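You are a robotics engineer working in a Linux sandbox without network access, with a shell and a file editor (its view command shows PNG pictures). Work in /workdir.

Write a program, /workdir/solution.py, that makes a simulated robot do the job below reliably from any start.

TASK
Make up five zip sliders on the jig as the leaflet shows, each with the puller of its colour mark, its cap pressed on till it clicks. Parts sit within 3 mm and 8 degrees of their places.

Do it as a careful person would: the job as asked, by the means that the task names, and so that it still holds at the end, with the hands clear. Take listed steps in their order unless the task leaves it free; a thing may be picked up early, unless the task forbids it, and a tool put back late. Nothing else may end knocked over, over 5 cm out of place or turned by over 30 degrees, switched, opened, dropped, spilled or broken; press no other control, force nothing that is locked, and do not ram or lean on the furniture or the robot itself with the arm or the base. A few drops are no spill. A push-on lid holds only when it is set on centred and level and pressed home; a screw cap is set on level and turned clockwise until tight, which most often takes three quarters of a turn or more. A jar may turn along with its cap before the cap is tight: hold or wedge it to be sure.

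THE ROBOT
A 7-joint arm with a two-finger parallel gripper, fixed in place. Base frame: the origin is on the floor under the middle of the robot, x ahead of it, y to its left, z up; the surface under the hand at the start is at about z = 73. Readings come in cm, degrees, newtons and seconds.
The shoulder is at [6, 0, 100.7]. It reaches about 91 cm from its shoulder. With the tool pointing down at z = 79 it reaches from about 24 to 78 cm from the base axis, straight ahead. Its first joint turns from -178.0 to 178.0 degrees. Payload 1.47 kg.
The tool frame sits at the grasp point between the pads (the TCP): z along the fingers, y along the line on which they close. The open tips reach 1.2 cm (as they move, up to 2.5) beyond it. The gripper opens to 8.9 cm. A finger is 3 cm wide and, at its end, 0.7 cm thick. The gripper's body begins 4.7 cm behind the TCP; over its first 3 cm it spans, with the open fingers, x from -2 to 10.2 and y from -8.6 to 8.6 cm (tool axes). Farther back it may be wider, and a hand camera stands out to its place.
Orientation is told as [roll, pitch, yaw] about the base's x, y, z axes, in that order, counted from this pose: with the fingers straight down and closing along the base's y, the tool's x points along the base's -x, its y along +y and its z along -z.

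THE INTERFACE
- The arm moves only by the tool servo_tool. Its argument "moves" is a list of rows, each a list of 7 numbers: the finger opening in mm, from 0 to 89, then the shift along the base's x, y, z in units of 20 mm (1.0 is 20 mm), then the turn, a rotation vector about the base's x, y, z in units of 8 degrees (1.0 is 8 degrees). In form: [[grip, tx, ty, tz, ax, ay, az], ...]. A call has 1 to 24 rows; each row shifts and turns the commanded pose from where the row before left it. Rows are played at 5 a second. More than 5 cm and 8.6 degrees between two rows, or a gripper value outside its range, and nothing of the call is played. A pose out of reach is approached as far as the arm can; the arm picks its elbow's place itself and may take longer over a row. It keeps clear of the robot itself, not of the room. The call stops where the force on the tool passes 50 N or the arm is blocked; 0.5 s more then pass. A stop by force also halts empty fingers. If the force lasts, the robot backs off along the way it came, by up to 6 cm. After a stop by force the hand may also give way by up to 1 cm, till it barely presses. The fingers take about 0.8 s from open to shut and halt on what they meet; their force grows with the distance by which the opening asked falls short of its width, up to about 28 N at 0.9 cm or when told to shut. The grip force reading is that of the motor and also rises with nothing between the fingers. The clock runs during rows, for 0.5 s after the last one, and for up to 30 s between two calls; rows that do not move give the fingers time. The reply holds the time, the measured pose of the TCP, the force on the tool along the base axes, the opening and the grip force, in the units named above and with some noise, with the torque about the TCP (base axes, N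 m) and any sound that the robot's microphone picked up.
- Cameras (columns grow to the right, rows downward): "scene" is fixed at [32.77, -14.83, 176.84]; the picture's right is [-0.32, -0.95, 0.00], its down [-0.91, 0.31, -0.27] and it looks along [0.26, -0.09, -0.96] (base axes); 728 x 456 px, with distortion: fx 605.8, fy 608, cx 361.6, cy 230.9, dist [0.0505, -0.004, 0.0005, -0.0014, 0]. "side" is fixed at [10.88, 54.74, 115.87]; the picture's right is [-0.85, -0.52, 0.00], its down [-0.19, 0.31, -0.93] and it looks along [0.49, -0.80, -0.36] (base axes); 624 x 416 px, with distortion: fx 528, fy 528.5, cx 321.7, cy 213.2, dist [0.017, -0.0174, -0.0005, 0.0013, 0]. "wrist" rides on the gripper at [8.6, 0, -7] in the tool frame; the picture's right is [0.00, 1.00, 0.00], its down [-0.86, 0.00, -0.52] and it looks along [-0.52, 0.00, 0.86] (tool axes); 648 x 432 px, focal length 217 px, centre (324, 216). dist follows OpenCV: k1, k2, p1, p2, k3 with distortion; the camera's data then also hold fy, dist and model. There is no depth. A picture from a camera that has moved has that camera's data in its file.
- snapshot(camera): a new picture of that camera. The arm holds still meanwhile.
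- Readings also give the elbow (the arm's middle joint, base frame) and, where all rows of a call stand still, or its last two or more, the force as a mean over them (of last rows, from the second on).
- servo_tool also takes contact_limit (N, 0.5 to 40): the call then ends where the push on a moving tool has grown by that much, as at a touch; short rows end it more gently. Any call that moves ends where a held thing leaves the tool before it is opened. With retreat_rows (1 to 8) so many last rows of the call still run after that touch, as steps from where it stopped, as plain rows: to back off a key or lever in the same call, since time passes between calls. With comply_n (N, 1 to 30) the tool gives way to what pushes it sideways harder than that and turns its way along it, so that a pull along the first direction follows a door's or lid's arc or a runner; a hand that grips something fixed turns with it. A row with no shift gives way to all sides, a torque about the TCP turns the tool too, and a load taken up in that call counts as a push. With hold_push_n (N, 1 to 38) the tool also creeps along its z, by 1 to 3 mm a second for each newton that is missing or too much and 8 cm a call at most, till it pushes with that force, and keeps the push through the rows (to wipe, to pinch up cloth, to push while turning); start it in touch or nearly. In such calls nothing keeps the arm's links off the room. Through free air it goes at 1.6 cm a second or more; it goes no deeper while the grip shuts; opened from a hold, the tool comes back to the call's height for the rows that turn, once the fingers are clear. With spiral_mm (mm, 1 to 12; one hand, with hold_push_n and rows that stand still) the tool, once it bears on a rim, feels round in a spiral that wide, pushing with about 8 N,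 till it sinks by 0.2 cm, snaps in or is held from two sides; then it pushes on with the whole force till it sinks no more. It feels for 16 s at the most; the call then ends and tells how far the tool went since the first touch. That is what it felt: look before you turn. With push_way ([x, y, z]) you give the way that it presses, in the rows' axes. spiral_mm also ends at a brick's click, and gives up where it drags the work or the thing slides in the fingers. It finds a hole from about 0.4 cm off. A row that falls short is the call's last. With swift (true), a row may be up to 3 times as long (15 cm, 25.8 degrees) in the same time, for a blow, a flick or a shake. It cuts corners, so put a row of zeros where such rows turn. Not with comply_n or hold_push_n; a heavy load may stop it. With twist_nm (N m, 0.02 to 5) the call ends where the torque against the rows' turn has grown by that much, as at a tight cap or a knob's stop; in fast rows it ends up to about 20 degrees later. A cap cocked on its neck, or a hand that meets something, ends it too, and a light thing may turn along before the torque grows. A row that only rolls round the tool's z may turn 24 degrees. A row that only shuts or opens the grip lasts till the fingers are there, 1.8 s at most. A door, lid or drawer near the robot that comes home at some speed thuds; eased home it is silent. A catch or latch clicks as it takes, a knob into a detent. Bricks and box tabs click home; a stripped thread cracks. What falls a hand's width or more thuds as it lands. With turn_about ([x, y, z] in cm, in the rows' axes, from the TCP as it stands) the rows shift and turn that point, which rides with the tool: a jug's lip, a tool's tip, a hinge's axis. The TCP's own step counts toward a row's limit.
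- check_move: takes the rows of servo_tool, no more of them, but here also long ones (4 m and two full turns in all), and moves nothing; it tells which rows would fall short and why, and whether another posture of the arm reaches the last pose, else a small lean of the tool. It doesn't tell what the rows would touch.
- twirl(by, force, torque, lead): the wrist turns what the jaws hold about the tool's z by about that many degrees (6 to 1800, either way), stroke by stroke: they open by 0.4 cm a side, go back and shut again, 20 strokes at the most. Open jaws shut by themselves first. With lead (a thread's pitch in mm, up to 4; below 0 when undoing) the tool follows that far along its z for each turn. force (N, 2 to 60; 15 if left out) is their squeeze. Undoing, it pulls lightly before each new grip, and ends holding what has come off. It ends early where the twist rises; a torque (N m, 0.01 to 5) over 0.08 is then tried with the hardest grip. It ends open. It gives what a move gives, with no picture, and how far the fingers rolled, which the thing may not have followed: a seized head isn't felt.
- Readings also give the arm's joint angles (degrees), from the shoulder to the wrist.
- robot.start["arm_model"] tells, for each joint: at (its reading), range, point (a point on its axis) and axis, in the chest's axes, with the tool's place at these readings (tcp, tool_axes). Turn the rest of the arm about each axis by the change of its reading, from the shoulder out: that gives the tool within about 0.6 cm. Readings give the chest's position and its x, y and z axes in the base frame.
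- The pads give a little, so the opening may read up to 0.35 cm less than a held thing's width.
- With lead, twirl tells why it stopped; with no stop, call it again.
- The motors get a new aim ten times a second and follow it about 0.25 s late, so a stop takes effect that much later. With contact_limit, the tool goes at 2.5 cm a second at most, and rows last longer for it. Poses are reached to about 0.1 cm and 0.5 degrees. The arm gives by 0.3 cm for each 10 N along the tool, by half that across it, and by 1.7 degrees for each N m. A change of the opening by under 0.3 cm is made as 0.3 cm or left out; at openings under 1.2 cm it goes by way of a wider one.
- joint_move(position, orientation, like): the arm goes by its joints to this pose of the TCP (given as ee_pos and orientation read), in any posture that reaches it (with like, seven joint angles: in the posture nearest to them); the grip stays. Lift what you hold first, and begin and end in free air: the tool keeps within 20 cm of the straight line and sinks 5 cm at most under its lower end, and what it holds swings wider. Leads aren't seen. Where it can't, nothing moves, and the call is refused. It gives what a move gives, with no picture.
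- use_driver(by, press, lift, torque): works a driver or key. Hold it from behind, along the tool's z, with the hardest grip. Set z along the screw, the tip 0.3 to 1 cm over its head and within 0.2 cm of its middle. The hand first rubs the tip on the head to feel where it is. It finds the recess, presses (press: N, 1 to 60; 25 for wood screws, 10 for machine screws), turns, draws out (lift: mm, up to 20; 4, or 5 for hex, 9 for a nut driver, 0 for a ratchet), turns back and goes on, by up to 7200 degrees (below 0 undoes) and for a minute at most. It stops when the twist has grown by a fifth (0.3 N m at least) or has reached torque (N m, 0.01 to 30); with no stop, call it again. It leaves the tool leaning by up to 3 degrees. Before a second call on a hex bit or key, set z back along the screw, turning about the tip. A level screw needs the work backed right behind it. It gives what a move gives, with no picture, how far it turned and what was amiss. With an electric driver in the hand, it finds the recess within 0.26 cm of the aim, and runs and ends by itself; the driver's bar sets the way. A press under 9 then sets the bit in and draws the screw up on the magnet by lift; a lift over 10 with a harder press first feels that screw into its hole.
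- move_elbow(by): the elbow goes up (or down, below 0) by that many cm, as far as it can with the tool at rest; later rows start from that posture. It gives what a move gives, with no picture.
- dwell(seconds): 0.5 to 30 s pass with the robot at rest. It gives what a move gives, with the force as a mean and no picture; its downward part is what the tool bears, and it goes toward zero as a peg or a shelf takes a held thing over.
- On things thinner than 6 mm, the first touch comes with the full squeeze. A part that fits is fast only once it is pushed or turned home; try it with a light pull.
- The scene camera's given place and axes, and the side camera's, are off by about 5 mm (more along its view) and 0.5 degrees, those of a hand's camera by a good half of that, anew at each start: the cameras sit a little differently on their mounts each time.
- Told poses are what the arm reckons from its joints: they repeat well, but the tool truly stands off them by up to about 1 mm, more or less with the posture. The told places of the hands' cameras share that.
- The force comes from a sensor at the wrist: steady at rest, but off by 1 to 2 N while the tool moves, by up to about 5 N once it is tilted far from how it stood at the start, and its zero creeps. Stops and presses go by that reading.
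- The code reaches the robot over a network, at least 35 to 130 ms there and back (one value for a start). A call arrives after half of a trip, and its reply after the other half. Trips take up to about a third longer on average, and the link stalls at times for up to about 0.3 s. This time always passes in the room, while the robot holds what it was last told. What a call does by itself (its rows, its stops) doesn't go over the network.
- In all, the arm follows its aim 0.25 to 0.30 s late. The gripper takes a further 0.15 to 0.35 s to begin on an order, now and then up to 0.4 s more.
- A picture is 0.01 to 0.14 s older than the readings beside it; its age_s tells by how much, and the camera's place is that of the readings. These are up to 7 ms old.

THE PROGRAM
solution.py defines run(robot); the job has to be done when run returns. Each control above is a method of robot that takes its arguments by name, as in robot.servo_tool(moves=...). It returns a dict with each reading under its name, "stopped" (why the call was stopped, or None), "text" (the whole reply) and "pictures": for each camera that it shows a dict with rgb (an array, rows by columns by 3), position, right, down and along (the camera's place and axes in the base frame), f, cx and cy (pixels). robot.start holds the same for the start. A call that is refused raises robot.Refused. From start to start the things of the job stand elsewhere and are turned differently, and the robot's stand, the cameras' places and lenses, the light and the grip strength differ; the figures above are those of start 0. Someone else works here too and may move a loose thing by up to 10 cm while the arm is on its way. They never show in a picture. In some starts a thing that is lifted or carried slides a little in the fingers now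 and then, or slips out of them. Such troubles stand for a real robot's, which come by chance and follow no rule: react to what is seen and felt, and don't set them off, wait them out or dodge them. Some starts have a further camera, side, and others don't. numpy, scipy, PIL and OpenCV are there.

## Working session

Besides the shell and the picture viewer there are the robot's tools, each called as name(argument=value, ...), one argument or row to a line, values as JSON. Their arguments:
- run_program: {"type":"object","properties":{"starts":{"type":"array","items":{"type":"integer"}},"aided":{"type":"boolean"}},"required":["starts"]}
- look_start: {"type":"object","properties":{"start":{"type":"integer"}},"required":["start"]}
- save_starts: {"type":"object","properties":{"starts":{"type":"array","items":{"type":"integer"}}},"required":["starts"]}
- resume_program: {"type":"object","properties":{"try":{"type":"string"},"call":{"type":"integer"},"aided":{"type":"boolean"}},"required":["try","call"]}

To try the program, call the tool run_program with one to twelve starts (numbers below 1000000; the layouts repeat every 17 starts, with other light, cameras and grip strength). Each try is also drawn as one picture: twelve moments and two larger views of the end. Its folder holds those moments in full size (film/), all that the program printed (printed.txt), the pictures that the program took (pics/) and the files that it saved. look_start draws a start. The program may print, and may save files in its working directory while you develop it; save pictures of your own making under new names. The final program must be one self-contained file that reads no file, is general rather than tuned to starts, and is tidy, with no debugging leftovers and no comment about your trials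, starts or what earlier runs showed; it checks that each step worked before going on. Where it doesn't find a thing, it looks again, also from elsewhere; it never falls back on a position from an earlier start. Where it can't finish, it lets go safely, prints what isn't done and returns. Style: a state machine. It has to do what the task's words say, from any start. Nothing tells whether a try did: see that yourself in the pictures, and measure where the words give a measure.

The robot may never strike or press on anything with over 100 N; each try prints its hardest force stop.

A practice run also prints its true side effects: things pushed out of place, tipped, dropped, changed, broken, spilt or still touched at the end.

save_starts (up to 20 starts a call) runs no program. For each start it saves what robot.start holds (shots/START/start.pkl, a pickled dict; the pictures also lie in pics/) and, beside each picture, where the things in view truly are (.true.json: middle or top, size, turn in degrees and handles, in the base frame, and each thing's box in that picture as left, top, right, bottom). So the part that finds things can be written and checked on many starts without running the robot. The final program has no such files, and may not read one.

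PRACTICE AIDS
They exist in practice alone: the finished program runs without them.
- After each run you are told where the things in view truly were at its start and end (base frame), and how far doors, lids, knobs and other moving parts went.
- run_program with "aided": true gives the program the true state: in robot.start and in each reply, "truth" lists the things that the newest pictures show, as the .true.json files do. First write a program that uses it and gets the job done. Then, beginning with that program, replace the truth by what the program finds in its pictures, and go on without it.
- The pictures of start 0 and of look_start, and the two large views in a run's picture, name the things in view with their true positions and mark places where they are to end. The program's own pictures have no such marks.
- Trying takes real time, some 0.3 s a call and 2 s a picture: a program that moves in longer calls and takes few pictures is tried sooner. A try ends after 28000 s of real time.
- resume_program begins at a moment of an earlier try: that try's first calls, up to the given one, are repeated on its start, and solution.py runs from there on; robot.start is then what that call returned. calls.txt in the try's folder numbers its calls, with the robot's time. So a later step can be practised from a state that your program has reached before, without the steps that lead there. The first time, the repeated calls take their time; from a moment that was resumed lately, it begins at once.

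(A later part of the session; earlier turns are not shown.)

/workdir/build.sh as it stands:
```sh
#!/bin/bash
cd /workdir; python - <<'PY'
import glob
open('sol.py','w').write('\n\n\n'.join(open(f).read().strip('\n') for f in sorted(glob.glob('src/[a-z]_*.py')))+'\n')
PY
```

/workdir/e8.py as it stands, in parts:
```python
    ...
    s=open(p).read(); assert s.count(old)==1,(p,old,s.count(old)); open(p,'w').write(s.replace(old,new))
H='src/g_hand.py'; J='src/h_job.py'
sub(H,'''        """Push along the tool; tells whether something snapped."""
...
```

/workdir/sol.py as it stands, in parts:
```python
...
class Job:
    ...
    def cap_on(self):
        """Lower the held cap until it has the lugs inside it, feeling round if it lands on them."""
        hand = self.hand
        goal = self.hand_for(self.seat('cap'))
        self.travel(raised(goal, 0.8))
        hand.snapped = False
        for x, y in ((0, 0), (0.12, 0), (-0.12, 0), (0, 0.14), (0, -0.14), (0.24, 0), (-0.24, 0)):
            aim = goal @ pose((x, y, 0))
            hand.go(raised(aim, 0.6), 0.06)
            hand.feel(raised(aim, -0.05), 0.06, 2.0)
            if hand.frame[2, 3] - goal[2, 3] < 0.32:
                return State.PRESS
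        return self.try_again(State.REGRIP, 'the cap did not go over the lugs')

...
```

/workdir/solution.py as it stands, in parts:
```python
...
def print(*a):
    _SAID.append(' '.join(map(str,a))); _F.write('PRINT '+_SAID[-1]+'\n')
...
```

```bash
cd /workdir && for s in 4 6 9; do echo == $s; awk '/^CAP_ON/{p=1} /^CHOOSE/{p=0} p' runs/030_start$s/log.txt | grep -E "^[A-Z]|SOFT|snap|SETBACK" | cut -c1-110 | sed 's/ part=.*//' | awk '{printf "%s; ", $0} END{print ""}' | sed 's/   t [0-9.]* p \[[^]]*\] o \[[^]]*\] F/ /g' | cut -c1-2500; done; grep -A14 "^TRY_CAP" runs/030_start6/log.txt | cut -c1-140 | head -80
```

```text
== 4
CAP_ON t=543 n=0; PRESS t=551 n=0;   SOFT;   [0.4, 0.7, 0.2] op 2.20 0.0 snap  J [2, 26, -4, 113,; CHECK t=553 n=0; PUSH_HOME t=557 n=0; CHECK t=567 n=0; CAP_ON t=602 n=1; PRESS t=612 n=1;   [-11.1, 2.1, 24.9] op 1.00 27.8 snap  J [-4, 27, -4,; CHECK t=641 n=1; TRY_CAP t=647 n=1; CHECK t=659 n=1; CAP_ON t=698 n=2; PRESS t=705 n=2;   SOFT;   [0.2, 0.9, -0.4] op 2.20 0.0 snap  J [-6, 28, -8, 11; CHECK t=707 n=2; PUSH_HOME t=711 n=2; CHECK t=721 n=2; CAP_ON t=756 n=3; PRESS t=764 n=3;   [-10.3, 4.9, 25.0] op 1.00 28.3 snap  J [-10, 32, -1; CHECK t=792 n=3; TRY_CAP t=797 n=3; CHECK t=808 n=3; CAP_ON t=872 n=4; PRESS t=889 n=4;   SOFT;   SOFT;   SOFT; CHECK t=903 n=4; TRY_CAP t=907 n=4; REGRIP t=919 n=4; CAP_ON t=931 n=4; PRESS t=941 n=4;   [-10.6, 5.8, 25.6] op 1.00 28.2 snap  J [-17, 35, -; CHECK t=946 n=4; 
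== 6
CAP_ON t=574 n=0; PRESS t=581 n=0;   SOFT;   SOFT;   [0.0, -0.4, 0.2] op 0.00 18.7 snap  J [2, 23, -3, 11;   SOFT; CHECK t=595 n=0; PUSH_HOME t=599 n=0; CHECK t=609 n=0; CAP_ON t=639 n=1; PRESS t=652 n=1;   [-10.8, 0.4, 24.8] op 0.99 25.2 snap  J [-4, 27, -4,; CHECK t=677 n=1; TRY_CAP t=684 n=1; CHECK t=694 n=1; CAP_ON t=733 n=2; PRESS t=740 n=2;   SOFT;   [0.3, -0.4, 0.3] op 2.20 0.0 snap  J [-8, 28, -6, 11; CHECK t=741 n=2; PUSH_HOME t=745 n=2; CHECK t=755 n=2; CAP_ON t=798 n=3; PRESS t=811 n=3;   [-10.7, 3.3, 24.2] op 0.99 24.7 snap  J [-14, 31, -5; CHECK t=838 n=3; TRY_CAP t=843 n=3; CHECK t=853 n=3; CAP_ON t=890 n=4; PRESS t=900 n=4;   SOFT;   SOFT;   SOFT; CHECK t=914 n=4;   [-0.4, -0.5, 0.5] op 0.00 19.5 snap  J [-18, 33, -; TRY_CAP t=918 n=4; CHECK t=928 n=4; PUSH_HOME t=932 n=4; CHECK t=942 n=4; 
== 9
CAP_ON t=584 n=0; PRESS t=593 n=0;   SOFT;   SOFT;   [0.3, -0.3, 0.0] op 0.00 21.8 snap  J [4, 23, -6, 113;   SOFT; CHECK t=606 n=0; PUSH_HOME t=609 n=0; CHECK t=620 n=0; CAP_ON t=653 n=1; PRESS t=660 n=1;   [-8.6, 0.5, 24.0] op 0.99 28.0 snap  J [-1, 27, -7, 1; CHECK t=685 n=1; TRY_CAP t=690 n=1; CHECK t=700 n=1; CAP_ON t=731 n=2; PRESS t=737 n=2;   SOFT;   [0.5, -0.5, 0.1] op 2.20 0.1 snap  J [-6, 28, -8, 11; CHECK t=739 n=2; PUSH_HOME t=742 n=2; CHECK t=752 n=2; CAP_ON t=786 n=3; PRESS t=793 n=3;   [-8.7, 4.0, 23.8] op 0.99 28.2 snap  J [-12, 31, -7,; CHECK t=819 n=3; TRY_CAP t=825 n=3; CHECK t=836 n=3; CAP_ON t=870 n=4; PRESS t=881 n=4;   SOFT;   SOFT;   [0.3, -0.5, 0.0] op 0.00 22.6 snap  J [-18, 32, -7,;   SOFT; CHECK t=895 n=4; 
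TRY_CAP t=684 n=1 part=None
   t 685.0 p [54.52, -7.08, 80.38] o [-0.4, 9.2, 179.7] F [-0.1, -0.6, 0.0] op 8.85 0.0   J [-6, 14, -3, 132, 6, 25, -13] 
   t 686.2 p [59.31, -6.94, 81.1] o [0.3, -0.2, 179.2] F [-0.3, -0.5, -0.1] op 2.20 0.1   J [-3, 25, -4, 112, 2, 44, -8] 
   t 689.1 p [59.31, -6.96, 78.88] o [0.3, -0.1, 179.2] F [0.1, -0.6, 0.2] op 2.20 0.0   J [-4, 27, -4, 112, 2, 41, -8] 
   t 690.7 p [59.29, -6.93, 78.87] o [0.3, -0.2, 179.2] F [-0.2, 0.1, 0.1] op 0.99 24.2   J [-4, 27, -4, 112, 2, 41, -8] 
  take cap offset [-0.04  0.    2.71]
   t 692.4 p [59.27, -6.93, 78.91] o [0.3, -0.1, 179.2] F [-0.1, -0.4, 0.1] op 0.99 24.9  stopped in row 6: the force on the tool changed by
   t 693.8 p [59.28, -6.93, 78.92] o [0.3, -0.1, 179.2] F [0.1, -0.6, 0.2] op 2.20 0.0   J [-4, 27, -4, 112, 2, 41, -8] 
CHECK t=694 n=1 part=None
   t 694.9 p [59.34, -6.94, 80.9] o [0.4, -0.1, 179.2] F [0.0, -0.4, 0.0] op 2.20 0.2   J [-4, 25, -4, 112, 2, 44, -8] 
   t 696.6 p [54.55, -6.96, 80.87] o [-0.6, 9.3, 179.6] F [0.1, -0.3, 0.1] op 8.89 0.1   J [-6, 14, -3, 132, 6, 25, -13] 
   t 697.7 p [54.57, -6.97, 79.49] o [-0.6, 9.3, 179.6] F [0.3, -0.4, 0.3] op 8.89 0.0   J [-6, 16, -2, 132, 6, 23, -13] 
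   LOOK 91
  track_jig (True, [59.39, -12.5, 74.76], -0.01, (0.71))
  examine cap 0.90 [-0.18 -0.04]
--
TRY_CAP t=843 n=3 part=None
   t 844.3 p [54.47, -18.2, 80.17] o [-2.2, 9.5, 179.6] F [-0.4, -0.6, 0.4] op 8.89 0.1   J [-20, 19, -1, 125, 13, 29, -32] 
   t 845.6 p [59.31, -18.12, 81.08] o [-0.1, 0.2, 178.8] F [-0.2, -0.4, 0.5] op 2.17 0.1   J [-14, 29, -5, 106, 4, 46, -20] 
   t 848.4 p [59.3, -18.13, 78.88] o [-0.2, 0.3, 178.7] F [-0.3, -0.6, 0.3] op 2.17 0.1   J [-14, 31, -5, 106, 4, 43, -20] 
   t 849.8 p [59.29, -18.13, 78.88] o [-0.2, 0.3, 178.7] F [-0.6, -0.2, 0.4] op 0.99 24.3   J [-14, 31, -5, 106, 4, 43, -20] 
  take cap offset [ 0.01 -0.    2.72]
   t 851.7 p [59.27, -18.12, 78.93] o [-0.2, 0.3, 178.7] F [-0.4, -0.6, 0.4] op 0.99 25.1  stopped in row 7: the force on the tool changed b
   t 853.3 p [59.28, -18.13, 78.95] o [-0.2, 0.3, 178.7] F [-0.3, -0.3, 0.2] op 2.20 0.2   J [-14, 31, -5, 106, 4, 43, -20] 
CHECK t=853 n=3 part=None
   t 854.5 p [59.24, -18.13, 80.89] o [-0.2, 0.3, 178.7] F [-0.7, -0.5, 0.3] op 2.20 0.1   J [-14, 29, -5, 106, 4, 46, -20] 
   t 855.9 p [54.56, -18.3, 80.87] o [-2.0, 9.7, 179.6] F [-0.6, -0.2, 0.4] op 8.89 0.0   J [-20, 18, -2, 125, 12, 29, -32] 
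   t 856.9 p [54.53, -18.35, 79.5] o [-2.0, 9.6, 179.6] F [-0.2, -0.7, 0.7] op 8.89 0.1   J [-20, 20, -1, 125, 13, 27, -32] 
   LOOK 103
  track_jig (True, [59.5, -12.46, 74.76], -0.04, (0.71))
  examine cap 0.79 [-0.18  0.01]
--
TRY_CAP t=918 n=4 part=None
   t 919.0 p [54.05, -23.77, 80.11] o [0.1, 15.1, -179.8] F [-0.1, -0.3, 0.5] op 8.89 0.1   J [-26, 20, -1, 126, 19, 22, -44] 
   t 920.2 p [59.1, -23.65, 81.04] o [0.0, 0.2, -179.4] F [-0.8, -0.2, 0.4] op 2.17 0.0   J [-18, 32, -7, 100, 5, 48, -28] 
   t 923.0 p [59.11, -23.66, 78.85] o [0.0, 0.2, -179.5] F [-0.5, -0.6, 0.7] op 2.17 0.0   J [-18, 34, -7, 101, 6, 45, -28] 
   t 924.7 p [59.12, -23.67, 78.87] o [0.0, 0.2, -179.5] F [-0.6, -0.7, 0.5] op 0.99 24.7   J [-18, 34, -7, 101, 6, 45, -28] 
  take cap offset [-0.03 -0.    2.71]
   t 926.6 p [59.09, -23.67, 78.94] o [0.0, 0.2, -179.5] F [-0.4, -0.4, 0.5] op 0.99 24.7  stopped in row 7: the force on the tool changed b
   t 928.0 p [59.09, -23.67, 78.94] o [0.0, 0.3, -179.5] F [-0.5, -0.5, 0.3] op 2.24 0.0   J [-18, 34, -7, 101, 6, 45, -28] 
CHECK t=928 n=4 part=None
   t 929.1 p [59.1, -23.67, 80.77] o [0.1, 0.3, -179.5] F [-0.4, -0.3, 0.4] op 2.24 0.1   J [-18, 32, -7, 100, 5, 48, -28] 
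   t 930.8 p [53.98, -23.72, 80.76] o [0.2, 15.3, -180.0] F [-0.2, -0.2, 0.6] op 8.89 0.1   J [-26, 19, -1, 126, 19, 22, -43] 
   t 931.9 p [53.98, -23.71, 78.72] o [0.0, 15.0, -180.0] F [-0.6, -0.2, 0.7] op 8.89 0.0   J [-27, 22, 0, 126, 20, 20, -45] 
   LOOK 109
  track_jig (True, [59.5, -12.47, 74.76], -0.08, (0.79))
  examine cap 0.79 [-0.4   0.06]
```

```bash
cd /workdir && python - <<'EOF'
p='src/h_job.py'; s=open(p).read()
old="            if hand.frame[2, 3] - goal[2, 3] < 0.32:\n"
assert s.count(old)==1
open(p,'w').write(s.replace(old,"            if hand.snapped or hand.frame[2, 3] - goal[2, 3] < 0.32:\n"))
EOF
./build.sh; cp sol.py solution.py; python -c "import solution; print('ok')"; grep -c "truth\|_J\b\|_F\b" solution.py; sed -n '/def cap_on/,/def recover/p' solution.py
```

```text
ok
0
    def cap_on(self):
        """Lower the held cap until it has the lugs inside it, feeling round if it lands on them."""
        hand = self.hand
        goal = self.hand_for(self.seat('cap'))
        self.travel(raised(goal, 0.8))
        hand.snapped = False
        for x, y in ((0, 0), (0.12, 0), (-0.12, 0), (0, 0.14), (0, -0.14), (0.24, 0), (-0.24, 0)):
            aim = goal @ pose((x, y, 0))
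            hand.go(raised(aim, 0.6), 0.06)
            hand.feel(raised(aim, -0.05), 0.06, 2.0)
            if hand.snapped or hand.frame[2, 3] - goal[2, 3] < 0.32:
                return State.PRESS
        return self.try_again(State.REGRIP, 'the cap did not go over the lugs')

    def try_again(self, state, trouble):
        self.part.tries += 1
        if self.part.tries >= self.MOST_TRIES:
            raise Setback(trouble)
        return state

    def press(self):
        """Press the cap till it clicks: first in the fingers, then with their tips on its top."""
        hand = self.hand
        hand.press(25)
        hand.release(2.2)
        self.enter_fitted(self.seat('cap'))
        self.unclicked.add(self.number)
        self.unchecked |= {self.number} if self.bench.missing() else set(range(len(STATION_Y)))
        for force in (28, 34):
            if not hand.snapped:
                hand.go(raised(hand.frame, 2.0))
                hand.aim = 0.0
                self.touch_down(self.seat('cap') @ pose((0, 0, HEIGHT['cap'] + TIP), hand_down(0)), 0.9)
                hand.press(force)
        if hand.snapped:
            self.unclicked.remove(self.number)
        return State.CHECK

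    # -------- checking and correcting

    def examine(self, kind, view):
        """Fit a part on the station anew, past the parts over it; returns how well it matches."""
        views = [view.without(self.bench.fitted_blocks(self.number, KINDS[KINDS.index(kind) + 1:]))]
        guesses = [self.station @ self.fitted[kind] @ pose((x, 0, 0), turn('z', yaw))
                   for x in (0, -0.2, 0.2, -0.4, 0.4) for yaw in (0, -5, 5)]
        place, quality = best_fit(SHAPES[kind], guesses, views, LEVEL)
        if quality > 0.4:
            self.fitted[kind] = inverse(self.station) @ place
        return quality

    def check(self):
        """Look at a station from above and measure how its parts sit."""
        self.unchecked.discard(self.number)
        view = self.look_at(self.station[:3, 3], (1, 0, 13), heading(self.station[:3, 0]), 15)
        if not self.track_jig(view):
            self.loose = []
            self.unchecked.add(self.number)
            return State.SURVEY
        for kind in reversed(list(self.fitted)):
            if self.examine(kind, view) <= 0.4 and kind == list(self.fitted)[-1] != 'cap':
                place = (self.station @ self.fitted.pop(kind))[:3, 3] + 0.5 * UP
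                self.loose.append(Loose(kind, place, self.number if kind == 'puller' else None))
                print(f'CHECK: the {kind} is not on its station')
                return State.CHOOSE
        errors = {kind: (apart(place[:3, 3], SEAT[kind]), abs(heading(place[:3, 0])))
                  for kind, place in self.fitted.items()}
        self.faults[self.number] = [kind for kind, (off, turned) in errors.items() if off > 0.3 or turned > 8]
        remedies = [State.TRY_CAP] if self.number in self.unclicked else []
        for kind, most, state in (('slider', 0.14, State.PUSH_HOME), ('puller', 0.16, State.STRAIGHTEN)):
            off, turned = errors.get(kind, (0, 0))
            if off > most or turned > 4.5:
                remedies.append(state)
        if not remedies or self.corrections[self.number] >= self.MOST_CORRECTIONS:
            return State.CHOOSE
        self.corrections[self.number] += 1
        self.unchecked.add(self.number)
        return remedies[0]

    def push_home(self):
        """Push the slider against the bar from behind, with shut fingers."""
        hand, level = self.hand, hand_down(0)
        rear = self.fitted['slider'][0, 3] - HALF['slider'][0] - PAD_HALF
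        behind = self.station @ pose((rear - 0.4, 0, TIP + 0.25), level)
        self.travel(raised(behind, 1.5))
        if hand.feel(behind, 0.25, 4.0):
            raise Setback('something lies behind the slider')
        hand.feel(self.station @ pose((SLIDER_X - HALF['slider'][0] - PAD_HALF + 0.15, 0, TIP + 0.25), level),
                  0.05, 3.0)
        hand.go(behind)
        return State.CHECK

    def straighten(self):
        """Shut the pads on the puller where it lies, which lines it up, and shift it to its place."""
        hand = self.hand
        shift = SEAT['puller'][0] - self.fitted['puller'][0, 3]
        hand.aim = 3.0
        self.touch_down(self.station @ pose(np.add(SEAT['puller'], (0.6 - shift, 0, TIP)), hand_down(0)), 1.0)
        hand.move(raised(hand.commanded, 0.04))
        hand.jaws(0.0)
        hand.feel(hand.commanded @ pose((shift, 0, 0)), 0.05, 3.0)
        hand.jaws(2.6)
        return State.CHECK

    def try_cap(self):
        """Pull lightly at a cap that was not heard to click; one that comes off is put on anew."""
        hand, place = self.hand, self.station @ self.fitted['cap']
        grasp = Grasp(BY_SIDES, place @ pose((0, 0, TIP + 0.25), hand_down(0)), 2.2)
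        self.travel(grasp.before, grasp.opening)
        hand.go(grasp.before, 0.1)
        hand.feel(grasp.frame, 0.2, 4.0)
        del self.fitted['cap']
        self.unclicked.remove(self.number)
        self.part = Loose('cap', place[:3, 3])
        hand.take('cap', grasp, place)
        if not hand.feel(raised(hand.commanded, 1.0), 0.05, 4.0):
            return State.REGRIP
        hand.release(grasp.opening)
        self.enter_fitted(place)
        return State.CHECK

    def recover(self):
```

run_program(
  starts=[114,115,116,117,118,119,120,121,122,123,124,125],
)

```text
start 114: the program ran to its end; ended at 878 s after 604 calls; force stops 0; side effects: none; picture: runs/031_start114/film.png
truly, at the start (base frame, cm): zip slider middle [53.8, -13.1, 74.8], turned -74.0 degrees; red enamel puller middle [57.7, -38.9, 74.8], turned -87.0 degrees; zip slider middle [52.4, 26.5, 74.3], turned 124.0 degrees; yellow enamel puller middle [68.7, -33.5, 74.8], turned -91.0 degrees; zip slider middle [66.9, 26.1, 74.4], turned 54.0 degrees; green enamel puller middle [57.7, -44.9, 74.8], turned -88.0 degrees; zip slider middle [75.3, 22.4, 74.8], turned -149.0 degrees; blue enamel puller middle [57.7, -33.0, 74.8], turned -90.0 degrees; zip slider middle [53.9, 5.3, 74.8], turned 79.0 degrees; orange enamel puller middle [68.7, -40.4, 74.8], turned -88.0 degrees; slider cap middle [74.1, -10.3, 74.3], turned 132.0 degrees; slider cap middle [61.8, 11.5, 74.3], turned -42.0 degrees; slider cap middle [60.3, 20.5, 74.3], turned -116.0 degrees; slider cap middle [74.3, -16.6, 74.3], turned -161.0 degrees; slider cap middle [66.1, 17.0, 74.3], turned 28.0 degrees; slider jig middle [64.3, -12.5, 74.8], turned -90.0 degrees
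truly, at the end (base frame, cm): zip slider middle [64.1, -6.9, 75.6], turned -90.0 degrees; red enamel puller middle [66.5, -1.2, 75.9], turned -90.0 degrees; zip slider middle [64.2, -18.2, 75.6], turned -90.0 degrees; yellow enamel puller middle [66.6, -6.9, 75.9], turned -90.0 degrees; zip slider middle [64.2, -12.6, 75.6], turned -90.0 degrees; green enamel puller middle [66.5, -12.6, 75.9], turned -89.0 degrees; zip slider middle [64.2, -23.8, 75.6], turned -90.0 degrees; blue enamel puller middle [66.6, -18.1, 75.9], turned -90.0 degrees; zip slider middle [64.1, -1.4, 75.6], turned -89.0 degrees; orange enamel puller middle [66.6, -23.7, 75.9], turned -90.0 degrees; slider cap middle [64.2, -1.4, 76.6], turned 89.0 degrees; slider cap middle [64.3, -18.2, 76.6], turned -91.0 degrees; slider cap middle [64.3, -23.8, 76.6], turned -91.0 degrees; slider cap middle [64.3, -12.6, 76.6], turned -90.0 degrees; slider cap middle [64.2, -6.9, 76.6], turned 89.0 degrees; slider jig middle [64.4, -12.5, 74.8], turned -90.0 degrees
PICK_UP: the fingers did not shut on the cap
All five zip sliders are made up.

start 115: the program ran to its end; ended at 953 s after 655 calls; force stops 0; side effects: none; picture: runs/031_start115/film.png
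truly, at the start (base frame, cm): zip slider middle [56.4, 12.6, 74.8], turned 76.0 degrees; red enamel puller middle [52.7, -38.9, 74.8], turned -87.0 degrees; zip slider middle [46.2, -4.6, 74.5], turned 116.0 degrees; yellow enamel puller middle [63.7, -33.5, 74.8], turned -91.0 degrees; zip slider middle [65.5, 26.4, 74.4], turned 165.0 degrees; green enamel puller middle [52.7, -44.9, 74.8], turned -88.0 degrees; zip slider middle [45.9, 11.0, 74.4], turned 79.0 degrees; blue enamel puller middle [52.7, -33.0, 74.8], turned -90.0 degrees; zip slider middle [50.3, 25.5, 74.6], turned 22.0 degrees; orange enamel puller middle [63.7, -40.4, 74.8], turned -88.0 degrees; slider cap middle [70.1, -5.3, 74.3], turned 161.0 degrees; slider cap middle [46.4, 15.3, 74.0], turned -126.0 degrees; slider cap middle [65.0, 21.4, 74.3], turned 19.0 degrees; slider cap middle [73.7, 5.4, 74.0], turned -88.0 degrees; slider cap middle [71.5, 17.8, 74.3], turned 74.0 degrees; slider jig middle [59.3, -12.5, 74.8], turned -90.0 degrees
truly, at the end (base frame, cm): zip slider middle [59.1, -12.6, 75.6], turned -90.0 degrees; red enamel puller middle [61.6, -1.3, 75.9], turned -90.0 degrees; zip slider middle [59.1, -7.0, 75.6], turned -90.0 degrees; yellow enamel puller middle [61.5, -6.8, 75.9], turned -90.0 degrees; zip slider middle [59.1, -18.2, 75.6], turned -90.0 degrees; green enamel puller middle [61.5, -12.4, 75.9], turned -90.0 degrees; zip slider middle [59.1, -1.3, 75.6], turned -91.0 degrees; blue enamel puller middle [61.5, -18.1, 75.9], turned -90.0 degrees; zip slider middle [59.1, -23.8, 75.6], turned -89.0 degrees; orange enamel puller middle [61.5, -23.7, 75.9], turned -89.0 degrees; slider cap middle [59.2, -1.3, 76.6], turned 90.0 degrees; slider cap middle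 [59.2, -7.0, 76.6], turned 90.0 degrees; slider cap middle [59.2, -23.8, 76.6], turned -90.0 degrees; slider cap middle [59.2, -12.6, 76.6], turned 90.0 degrees; slider cap middle [59.2, -18.2, 76.6], turned 90.0 degrees; slider jig middle [59.4, -12.5, 74.8], turned -90.0 degrees
SET_DOWN: the slider slipped out of the fingers
REGRIP: the slider slipped out of the fingers
All five zip sliders are made up.

start 116: the program ran to its end; ended at 765 s after 521 calls; force stops 0; side effects: none; picture: runs/031_start116/film.png
truly, at the start (base frame, cm): zip slider middle [63.9, 23.7, 74.8], turned -75.0 degrees; red enamel puller middle [52.7, -38.9, 74.8], turned -87.0 degrees; zip slider middle [69.5, 24.9, 74.8], turned 31.0 degrees; yellow enamel puller middle [63.7, -33.5, 74.8], turned -91.0 degrees; zip slider middle [62.5, 13.2, 74.8], turned -20.0 degrees; green enamel puller middle [52.7, -44.9, 74.8], turned -88.0 degrees; zip slider middle [57.8, 7.5, 74.8], turned -109.0 degrees; blue enamel puller middle [52.7, -33.0, 74.8], turned -90.0 degrees; zip slider middle [45.5, 16.5, 74.3], turned -111.0 degrees; orange enamel puller middle [63.7, -40.4, 74.8], turned -88.0 degrees; slider cap middle [70.9, -0.1, 74.3], turned 139.0 degrees; slider cap middle [48.4, 2.0, 74.3], turned 18.0 degrees; slider cap middle [54.1, 23.8, 74.3], turned -44.0 degrees; slider cap middle [74.0, -18.7, 73.9], turned 117.0 degrees; slider cap middle [45.7, 12.5, 73.4], turned -115.0 degrees; slider jig middle [59.3, -12.5, 74.8], turned -90.0 degrees
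truly, at the end (base frame, cm): zip slider middle [59.1, -18.1, 75.6], turned -90.0 degrees; red enamel puller middle [61.4, -1.3, 75.9], turned -90.0 degrees; zip slider middle [59.1, -23.8, 75.6], turned -90.0 degrees; yellow enamel puller middle [61.5, -7.0, 75.9], turned -90.0 degrees; zip slider middle [59.1, -12.5, 75.6], turned -92.0 degrees; green enamel puller middle [61.4, -12.4, 75.9], turned -90.0 degrees; zip slider middle [59.1, -6.9, 75.6], turned -90.0 degrees; blue enamel puller middle [61.5, -18.2, 75.9], turned -90.0 degrees; zip slider middle [59.1, -1.4, 75.6], turned -89.0 degrees; orange enamel puller middle [61.5, -23.7, 75.9], turned -90.0 degrees; slider cap middle [59.2, -12.5, 76.6], turned 91.0 degrees; slider cap middle [59.2, -1.4, 76.6], turned 89.0 degrees; slider cap middle [59.2, -23.8, 76.6], turned -91.0 degrees; slider cap middle [59.2, -18.1, 76.6], turned 90.0 degrees; slider cap middle [59.2, -6.9, 76.6], turned -90.0 degrees; slider jig middle [59.4, -12.5, 74.8], turned -90.0 degrees
All five zip sliders are made up.

start 117: the program ran to its end; ended at 879 s after 595 calls; force stops 0; side effects: none; picture: runs/031_start117/film.png
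truly, at the start (base frame, cm): zip slider middle [52.2, -1.5, 74.8], turned 60.0 degrees; red enamel puller middle [57.7, -28.9, 74.8], turned -87.0 degrees; zip slider middle [51.4, 35.6, 74.4], turned 138.0 degrees; yellow enamel puller middle [68.7, -23.5, 74.8], turned -91.0 degrees; zip slider middle [68.5, 20.4, 74.8], turned 2.0 degrees; green enamel puller middle [57.7, -34.9, 74.8], turned -88.0 degrees; zip slider middle [51.5, 18.3, 74.6], turned 121.0 degrees; blue enamel puller middle [57.7, -23.0, 74.8], turned -90.0 degrees; zip slider middle [62.3, 27.6, 74.8], turned -168.0 degrees; orange enamel puller middle [68.7, -30.4, 74.8], turned -88.0 degrees; slider cap middle [75.2, 13.1, 74.3], turned -93.0 degrees; slider cap middle [73.9, 19.9, 74.3], turned 76.0 degrees; slider cap middle [52.4, 12.1, 74.3], turned -34.0 degrees; slider cap middle [73.7, -10.1, 74.3], turned 136.0 degrees; slider cap middle [67.6, 36.9, 73.4], turned -76.0 degrees; slider jig middle [64.3, -2.5, 74.8], turned -90.0 degrees
truly, at the end (base frame, cm): zip slider middle [64.1, 3.1, 75.6], turned -90.0 degrees; red enamel puller middle [66.4, 8.7, 75.9], turned -90.0 degrees; zip slider middle [64.1, -13.7, 75.6], turned -90.0 degrees; yellow enamel puller middle [66.5, 3.1, 75.9], turned -90.0 degrees; zip slider middle [64.1, -2.5, 75.6], turned -91.0 degrees; green enamel puller middle [66.5, -2.5, 75.9], turned -90.0 degrees; zip slider middle [64.1, 8.7, 75.6], turned -90.0 degrees; blue enamel puller middle [66.5, -8.1, 75.9], turned -90.0 degrees; zip slider middle [64.1, -8.1, 75.6], turned -90.0 degrees; orange enamel puller middle [66.6, -13.7, 75.9], turned -90.0 degrees; slider cap middle [64.2, -2.5, 76.6], turned 90.0 degrees; slider cap middle [64.2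, -8.1, 76.6], turned 89.0 degrees; slider cap middle [64.2, 3.1, 76.6], turned -91.0 degrees; slider cap middle [64.2, 8.7, 76.6], turned 89.0 degrees; slider cap middle [64.2, -13.7, 76.6], turned -90.0 degrees; slider jig middle [64.4, -2.5, 74.8], turned -90.0 degrees
All five zip sliders are made up.

start 118: the program ran to its end; ended at 923 s after 617 calls; force stops 0; side effects: none; picture: runs/031_start118/film.png
truly, at the start (base frame, cm): zip slider middle [51.2, 9.3, 74.8], turned -94.0 degrees; red enamel puller middle [52.7, -48.9, 74.8], turned -87.0 degrees; zip slider middle [49.3, -21.8, 74.8], turned -169.0 degrees; yellow enamel puller middle [63.7, -43.5, 74.8], turned -91.0 degrees; zip slider middle [68.7, 11.5, 74.8], turned 56.0 degrees; green enamel puller middle [52.7, -54.9, 74.8], turned -88.0 degrees; zip slider middle [49.3, -15.2, 74.8], turned 93.0 degrees; blue enamel puller middle [52.7, -43.0, 74.8], turned -90.0 degrees; zip slider middle [59.5, 13.1, 74.8], turned 174.0 degrees; orange enamel puller middle [63.7, -50.4, 74.8], turned -88.0 degrees; slider cap middle [71.8, -11.9, 74.3], turned 175.0 degrees; slider cap middle [47.6, -12.1, 74.3], turned -94.0 degrees; slider cap middle [45.4, 3.0, 73.4], turned -5.0 degrees; slider cap middle [64.5, -3.5, 74.3], turned -146.0 degrees; slider cap middle [53.0, 4.3, 74.3], turned 154.0 degrees; slider jig middle [59.3, -22.5, 74.8], turned -90.0 degrees
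truly, at the end (base frame, cm): zip slider middle [59.1, -11.3, 75.6], turned -90.0 degrees; red enamel puller middle [61.5, -11.2, 75.9], turned -90.0 degrees; zip slider middle [59.1, -22.6, 75.6], turned -90.0 degrees; yellow enamel puller middle [61.6, -17.0, 75.9], turned -90.0 degrees; zip slider middle [59.1, -33.8, 75.6], turned -90.0 degrees; green enamel puller middle [61.6, -22.6, 75.9], turned -90.0 degrees; zip slider middle [59.1, -17.0, 75.6], turned -90.0 degrees; blue enamel puller middle [61.5, -28.1, 75.9], turned -89.0 degrees; zip slider middle [59.1, -28.2, 75.6], turned -90.0 degrees; orange enamel puller middle [61.5, -33.7, 75.9], turned -90.0 degrees; slider cap middle [59.2, -22.6, 76.6], turned -90.0 degrees; slider cap middle [59.2, -11.3, 76.6], turned -90.0 degrees; slider cap middle [59.2, -28.2, 76.6], turned 90.0 degrees; slider cap middle [59.2, -33.8, 76.6], turned -90.0 degrees; slider cap middle [59.2, -17.0, 76.6], turned 90.0 degrees; slider jig middle [59.4, -22.5, 74.8], turned -90.0 degrees
REGRIP: the slider slipped out of the fingers
All five zip sliders are made up.

start 119: the program ran to its end; ended at 880 s after 602 calls; force stops 0; side effects: none; picture: runs/031_start119/film.png
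truly, at the start (base frame, cm): zip slider middle [65.1, 3.3, 74.8], turned -85.0 degrees; red enamel puller middle [52.7, -48.9, 74.8], turned -87.0 degrees; zip slider middle [48.0, 15.5, 74.6], turned -29.0 degrees; yellow enamel puller middle [63.7, -43.5, 74.8], turned -91.0 degrees; zip slider middle [69.7, 14.7, 74.8], turned 62.0 degrees; green enamel puller middle [52.7, -54.9, 74.8], turned -88.0 degrees; zip slider middle [49.6, -27.2, 74.8], turned 101.0 degrees; blue enamel puller middle [52.7, -43.0, 74.8], turned -90.0 degrees; zip slider middle [57.7, 12.1, 74.8], turned 120.0 degrees; orange enamel puller middle [63.7, -50.4, 74.8], turned -88.0 degrees; slider cap middle [72.4, -8.2, 74.3], turned -156.0 degrees; slider cap middle [69.6, 0.1, 74.3], turned -112.0 degrees; slider cap middle [57.3, 0.0, 74.3], turned 38.0 degrees; slider cap middle [74.3, -22.0, 73.4], turned 64.0 degrees; slider cap middle [49.9, -6.9, 74.3], turned 97.0 degrees; slider jig middle [59.3, -22.5, 74.8], turned -90.0 degrees
truly, at the end (base frame, cm): zip slider middle [59.1, -22.6, 75.6], turned -90.0 degrees; red enamel puller middle [61.5, -11.2, 75.9], turned -90.0 degrees; zip slider middle [59.1, -33.8, 75.6], turned -90.0 degrees; yellow enamel puller middle [61.5, -16.9, 75.9], turned -90.0 degrees; zip slider middle [59.1, -28.2, 75.6], turned -89.0 degrees; green enamel puller middle [61.5, -22.5, 75.9], turned -90.0 degrees; zip slider middle [59.1, -16.9, 75.6], turned -90.0 degrees; blue enamel puller middle [61.6, -28.2, 75.9], turned -90.0 degrees; zip slider middle [59.1, -11.4, 75.6], turned -90.0 degrees; orange enamel puller middle [61.5, -33.7, 75.9], turned -91.0 degrees; slider cap middle [59.2, -22.6, 76.6], turned -91.0 degrees; slider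 cap middle [59.2, -33.8, 76.6], turned -91.0 degrees; slider cap middle [59.2, -16.9, 76.6], turned 90.0 degrees; slider cap middle [59.2, -28.2, 76.6], turned -90.0 degrees; slider cap middle [59.2, -11.4, 76.6], turned 89.0 degrees; slider jig middle [59.4, -22.5, 74.8], turned -90.0 degrees
All five zip sliders are made up.

start 120: the program ran to its end; ended at 817 s after 564 calls; force stops 0; side effects: none; picture: runs/031_start120/film.png
truly, at the start (base frame, cm): zip slider middle [62.3, 34.1, 74.8], turned -44.0 degrees; red enamel puller middle [57.7, -23.9, 74.8], turned -87.0 degrees; zip slider middle [65.2, 40.7, 74.5], turned -176.0 degrees; yellow enamel puller middle [68.7, -18.5, 74.8], turned -91.0 degrees; zip slider middle [51.4, 9.4, 74.6], turned -108.0 degrees; green enamel puller middle [57.7, -29.9, 74.8], turned -88.0 degrees; zip slider middle [56.3, 24.3, 74.8], turned -66.0 degrees; blue enamel puller middle [57.7, -18.0, 74.8], turned -90.0 degrees; zip slider middle [54.2, 37.2, 74.8], turned 72.0 degrees; orange enamel puller middle [68.7, -25.4, 74.8], turned -88.0 degrees; slider cap middle [67.5, 19.8, 74.3], turned -24.0 degrees; slider cap middle [71.4, 39.7, 74.3], turned 144.0 degrees; slider cap middle [55.0, 30.5, 74.3], turned 135.0 degrees; slider cap middle [77.1, 19.4, 74.3], turned 172.0 degrees; slider cap middle [70.5, 26.1, 74.3], turned -37.0 degrees; slider jig middle [64.3, 2.5, 74.8], turned -90.0 degrees
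truly, at the end (base frame, cm): zip slider middle [64.1, -3.1, 75.6], turned -90.0 degrees; red enamel puller middle [66.4, 13.8, 75.9], turned -90.0 degrees; zip slider middle [64.1, -8.7, 75.6], turned -90.0 degrees; yellow enamel puller middle [66.5, 8.1, 75.9], turned -90.0 degrees; zip slider middle [64.1, 8.2, 75.6], turned -90.0 degrees; green enamel puller middle [66.6, 2.6, 75.9], turned -89.0 degrees; zip slider middle [64.1, 2.6, 75.6], turned -90.0 degrees; blue enamel puller middle [66.5, -3.0, 75.9], turned -90.0 degrees; zip slider middle [64.1, 13.8, 75.6], turned -90.0 degrees; orange enamel puller middle [66.5, -8.6, 75.9], turned -90.0 degrees; slider cap middle [64.2, 13.8, 76.6], turned -91.0 degrees; slider cap middle [64.2, -8.7, 76.6], turned 90.0 degrees; slider cap middle [64.2, -3.1, 76.6], turned 89.0 degrees; slider cap middle [64.2, 2.6, 76.6], turned -90.0 degrees; slider cap middle [64.2, 8.2, 76.6], turned -90.0 degrees; slider jig middle [64.4, 2.5, 74.8], turned -90.0 degrees
All five zip sliders are made up.

start 121: the program ran to its end; ended at 1015 s after 657 calls; force stops 0; side effects: none; picture: runs/031_start121/film.png
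truly, at the start (base frame, cm): zip slider middle [70.4, 12.1, 74.8], turned 39.0 degrees; red enamel puller middle [52.7, -38.9, 74.8], turned -87.0 degrees; zip slider middle [59.6, 18.5, 74.8], turned 99.0 degrees; yellow enamel puller middle [63.7, -33.5, 74.8], turned -91.0 degrees; zip slider middle [69.2, 20.2, 74.8], turned -68.0 degrees; green enamel puller middle [52.7, -44.9, 74.8], turned -88.0 degrees; zip slider middle [46.5, -13.9, 74.6], turned 41.0 degrees; blue enamel puller middle [52.7, -33.0, 74.8], turned -90.0 degrees; zip slider middle [62.9, 11.9, 74.8], turned 13.0 degrees; orange enamel puller middle [63.7, -40.4, 74.8], turned -88.0 degrees; slider cap middle [71.7, -0.9, 74.3], turned 134.0 degrees; slider cap middle [45.9, 24.3, 73.5], turned -163.0 degrees; slider cap middle [52.5, 20.6, 74.3], turned -90.0 degrees; slider cap middle [73.6, 6.8, 74.1], turned 122.0 degrees; slider cap middle [53.6, 14.0, 74.3], turned 8.0 degrees; slider jig middle [59.3, -12.5, 74.8], turned -90.0 degrees
truly, at the end (base frame, cm): zip slider middle [59.1, -18.1, 75.6], turned -90.0 degrees; red enamel puller middle [61.6, -1.3, 75.9], turned -90.0 degrees; zip slider middle [59.1, -1.3, 75.6], turned -90.0 degrees; yellow enamel puller middle [61.6, -6.8, 75.9], turned -90.0 degrees; zip slider middle [59.1, -23.7, 75.6], turned -90.0 degrees; green enamel puller middle [61.5, -12.5, 75.9], turned -90.0 degrees; zip slider middle [59.1, -6.9, 75.6], turned -90.0 degrees; blue enamel puller middle [61.5, -18.1, 75.9], turned -90.0 degrees; zip slider middle [59.1, -12.6, 75.6], turned -90.0 degrees; orange enamel puller middle [61.6, -23.8, 75.9], turned -90.0 degrees; slider cap middle [59.2, -1.3, 76.6], turned -91.0 degrees; slider cap middle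 [59.2, -23.7, 76.6], turned 90.0 degrees; slider cap middle [59.2, -18.1, 76.6], turned -90.0 degrees; slider cap middle [59.2, -12.5, 76.6], turned 90.0 degrees; slider cap middle [59.2, -6.9, 76.6], turned -90.0 degrees; slider jig middle [59.4, -12.5, 74.8], turned -90.0 degrees
REGRIP: the slider slipped out of the fingers
REGRIP: the cap slipped out of the fingers
All five zip sliders are made up.

start 122: the program ran to its end; ended at 1083 s after 740 calls; force stops 0; side effects: none; picture: runs/031_start122/film.png
truly, at the start (base frame, cm): zip slider middle [47.3, 31.4, 74.4], turned 34.0 degrees; red enamel puller middle [52.7, -33.9, 74.8], turned -87.0 degrees; zip slider middle [55.3, 31.6, 74.3], turned -167.0 degrees; yellow enamel puller middle [63.7, -28.5, 74.8], turned -91.0 degrees; zip slider middle [71.4, 25.4, 74.8], turned -46.0 degrees; green enamel puller middle [52.7, -39.9, 74.8], turned -88.0 degrees; zip slider middle [47.0, -13.1, 74.8], turned 131.0 degrees; blue enamel puller middle [52.7, -28.0, 74.8], turned -90.0 degrees; zip slider middle [46.1, 9.9, 74.5], turned -106.0 degrees; orange enamel puller middle [63.7, -35.4, 74.8], turned -88.0 degrees; slider cap middle [75.1, 4.1, 73.4], turned 153.0 degrees; slider cap middle [57.0, 26.8, 74.3], turned 175.0 degrees; slider cap middle [58.3, 9.7, 74.3], turned -161.0 degrees; slider cap middle [70.8, -12.4, 74.3], turned -21.0 degrees; slider cap middle [53.6, 12.1, 74.3], turned 13.0 degrees; slider jig middle [59.3, -7.5, 74.8], turned -90.0 degrees
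truly, at the end (base frame, cm): zip slider middle [59.1, -18.7, 75.6], turned -91.0 degrees; red enamel puller middle [61.5, 3.8, 75.9], turned -91.0 degrees; zip slider middle [59.1, -7.5, 75.6], turned -90.0 degrees; yellow enamel puller middle [61.5, -1.9, 75.9], turned -91.0 degrees; zip slider middle [59.1, -13.1, 75.6], turned -90.0 degrees; green enamel puller middle [61.6, -7.5, 75.9], turned -90.0 degrees; zip slider middle [59.1, -1.9, 75.6], turned -90.0 degrees; blue enamel puller middle [61.4, -13.1, 75.9], turned -90.0 degrees; zip slider middle [59.1, 3.8, 75.6], turned -90.0 degrees; orange enamel puller middle [61.5, -18.8, 75.9], turned -90.0 degrees; slider cap middle [59.2, -13.1, 76.6], turned 90.0 degrees; slider cap middle [59.2, -18.7, 76.6], turned 90.0 degrees; slider cap middle [59.2, -1.9, 76.6], turned -91.0 degrees; slider cap middle [59.2, 3.8, 76.6], turned -91.0 degrees; slider cap middle [59.2, -7.5, 76.6], turned -90.0 degrees; slider jig middle [59.4, -7.5, 74.8], turned -90.0 degrees
REGRIP: the slider slipped out of the fingers
PICK_UP: the slider slipped out of the fingers
REGRIP: the slider slipped out of the fingers
REGRIP: the slider slipped out of the fingers
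All five zip sliders are made up.

start 123: the program ran to its end; ended at 825 s after 576 calls; force stops 0; side effects: none; picture: runs/031_start123/film.png
truly, at the start (base frame, cm): zip slider middle [46.0, 6.8, 74.4], turned 166.0 degrees; red enamel puller middle [52.7, -38.9, 74.8], turned -87.0 degrees; zip slider middle [63.6, 22.5, 74.8], turned 5.0 degrees; yellow enamel puller middle [63.7, -33.5, 74.8], turned -91.0 degrees; zip slider middle [56.0, 6.7, 74.8], turned 13.0 degrees; green enamel puller middle [52.7, -44.9, 74.8], turned -88.0 degrees; zip slider middle [45.5, -17.4, 74.3], turned -94.0 degrees; blue enamel puller middle [52.7, -33.0, 74.8], turned -90.0 degrees; zip slider middle [61.5, 13.5, 74.8], turned 43.0 degrees; orange enamel puller middle [63.7, -40.4, 74.8], turned -88.0 degrees; slider cap middle [68.0, 6.3, 74.3], turned 115.0 degrees; slider cap middle [53.9, 26.4, 73.4], turned 156.0 degrees; slider cap middle [69.8, 23.0, 74.3], turned -93.0 degrees; slider cap middle [72.5, -1.2, 74.3], turned -165.0 degrees; slider cap middle [71.1, 16.0, 74.3], turned -146.0 degrees
truly, at the end (base frame, cm): zip slider middle [59.1, -23.8, 75.6], turned -90.0 degrees; red enamel puller middle [61.5, -1.3, 75.9], turned -90.0 degrees; zip slider middle [59.1, -18.1, 75.6], turned -90.0 degrees; yellow enamel puller middle [61.6, -7.0, 75.9], turned -90.0 degrees; zip slider middle [59.1, -1.4, 75.6], turned -88.0 degrees; green enamel puller middle [61.5, -12.5, 75.9], turned -90.0 degrees; zip slider middle [59.1, -12.6, 75.6], turned -90.0 degrees; blue enamel puller middle [61.5, -18.1, 75.9], turned -89.0 degrees; zip slider middle [59.1, -6.9, 75.6], turned -90.0 degrees; orange enamel puller middle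 [61.4, -23.7, 75.9], turned -90.0 degrees; slider cap middle [59.2, -6.9, 76.6], turned 89.0 degrees; slider cap middle [59.2, -23.8, 76.6], turned 90.0 degrees; slider cap middle [59.2, -18.1, 76.6], turned -90.0 degrees; slider cap middle [59.2, -1.4, 76.6], turned -90.0 degrees; slider cap middle [59.2, -12.6, 76.6], turned -91.0 degrees; slider jig middle [59.4, -12.5, 74.8], turned -90.0 degrees
REGRIP: the slider slipped out of the fingers
REGRIP: the slider slipped out of the fingers
All five zip sliders are made up.

start 124: the program ran to its end; ended at 826 s after 578 calls; force stops 0; side effects: none; picture: runs/031_start124/film.png
truly, at the start (base frame, cm): zip slider middle [60.5, 23.4, 74.8], turned -173.0 degrees; red enamel puller middle [52.7, -38.9, 74.8], turned -87.0 degrees; zip slider middle [50.4, 24.7, 74.8], turned -43.0 degrees; yellow enamel puller middle [63.7, -33.5, 74.8], turned -91.0 degrees; zip slider middle [70.7, 21.4, 74.8], turned 74.0 degrees; green enamel puller middle [52.7, -44.9, 74.8], turned -88.0 degrees; zip slider middle [50.2, -21.3, 74.8], turned 5.0 degrees; blue enamel puller middle [52.7, -33.0, 74.8], turned -90.0 degrees; zip slider middle [49.3, -7.0, 74.8], turned -68.0 degrees; orange enamel puller middle [63.7, -40.4, 74.8], turned -88.0 degrees; slider cap middle [74.5, -13.5, 73.4], turned 175.0 degrees; slider cap middle [49.4, 14.2, 74.3], turned -135.0 degrees; slider cap middle [66.5, 24.8, 74.3], turned -145.0 degrees; slider cap middle [68.9, -15.8, 74.3], turned 73.0 degrees; slider cap middle [55.8, 22.5, 74.3], turned 8.0 degrees; slider jig middle [59.3, -12.5, 74.8], turned -90.0 degrees
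truly, at the end (base frame, cm): zip slider middle [59.1, -18.1, 75.6], turned -90.0 degrees; red enamel puller middle [61.6, -1.1, 75.9], turned -91.0 degrees; zip slider middle [59.1, -1.3, 75.6], turned -90.0 degrees; yellow enamel puller middle [61.5, -7.0, 75.9], turned -90.0 degrees; zip slider middle [59.1, -23.7, 75.6], turned -90.0 degrees; green enamel puller middle [61.6, -12.5, 75.9], turned -92.0 degrees; zip slider middle [59.1, -12.5, 75.6], turned -91.0 degrees; blue enamel puller middle [61.5, -18.1, 75.9], turned -90.0 degrees; zip slider middle [59.1, -7.0, 75.6], turned -89.0 degrees; orange enamel puller middle [61.6, -23.7, 75.9], turned -90.0 degrees; slider cap middle [59.2, -12.5, 76.6], turned 91.0 degrees; slider cap middle [59.2, -7.0, 76.6], turned -89.0 degrees; slider cap middle [59.2, -23.7, 76.6], turned -90.0 degrees; slider cap middle [59.2, -1.3, 76.6], turned 90.0 degrees; slider cap middle [59.2, -18.1, 76.6], turned -90.0 degrees; slider jig middle [59.4, -12.5, 74.8], turned -90.0 degrees
REGRIP: the slider slipped out of the fingers
REGRIP: the slider slipped out of the fingers
All five zip sliders are made up.

start 125: the program ran to its end; ended at 588 s after 420 calls; force stops 0; side effects: none; picture: runs/031_start125/film.png
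truly, at the start (base frame, cm): zip slider middle [60.8, 17.5, 74.8], turned -88.0 degrees; red enamel puller middle [52.7, -38.9, 74.8], turned -87.0 degrees; zip slider middle [46.1, -3.6, 74.4], turned -20.0 degrees; yellow enamel puller middle [63.7, -33.5, 74.8], turned -91.0 degrees; zip slider middle [47.2, 17.5, 74.8], turned 174.0 degrees; green enamel puller middle [52.7, -44.9, 74.8], turned -88.0 degrees; zip slider middle [74.0, 10.2, 74.4], turned 167.0 degrees; blue enamel puller middle [52.7, -33.0, 74.8], turned -90.0 degrees; zip slider middle [47.5, 2.0, 74.8], turned -20.0 degrees; orange enamel puller middle [63.7, -40.4, 74.8], turned -88.0 degrees; slider cap middle [68.6, -23.6, 74.3], turned 25.0 degrees; slider cap middle [71.3, 18.1, 74.3], turned 147.0 degrees; slider cap middle [60.8, 13.7, 74.3], turned 151.0 degrees; slider cap middle [72.6, -22.5, 74.3], turned 21.0 degrees; slider cap middle [67.0, 22.2, 74.3], turned 80.0 degrees
truly, at the end (base frame, cm): zip slider middle [59.0, -18.1, 75.6], turned -90.0 degrees; red enamel puller middle [52.7, -38.9, 74.8], turned -87.0 degrees; zip slider middle [59.0, -12.4, 75.6], turned -90.0 degrees; yellow enamel puller middle [63.7, -33.5, 74.8], turned -91.0 degrees; zip slider middle [59.0, -1.3, 75.6], turned -90.0 degrees; green enamel puller middle [52.7, -44.9, 74.8], turned -88.0 degrees; zip slider middle [83.8, 9.4, 73.9], turned -164.0 degrees; blue enamel puller middle [52.7, -33.0, 74.8], turned -90.0 degrees; zip slider middle [59.0, -6.8, 75.6], turned -90.0 degrees; orange enamel puller middle [63.7, -40.4, 74.8], turned -88.0 degrees; slider cap middle [68.6, -23.6, 74.3], turned 25.0 degrees; slider cap middle [71.3, 18.1, 74.3], turned 147.0 degrees; slider cap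 middle [60.8, 13.7, 74.3], turned 151.0 degrees; slider cap middle [72.6, -22.5, 74.3], turned 21.0 degrees; slider cap middle [67.0, 22.2, 74.3], turned 80.0 degrees; slider jig middle [59.3, -12.5, 74.8], turned -90.0 degrees
PICK_UP: the fingers did not shut on the slider
Not done: no slider on station 5; no puller on station 1; no puller on station 2; no puller on station 3; no puller on station 4; no puller on station 5; no cap on station 1; no cap on station 2; no cap on station 3; no cap on station 4; no cap on station 5
```

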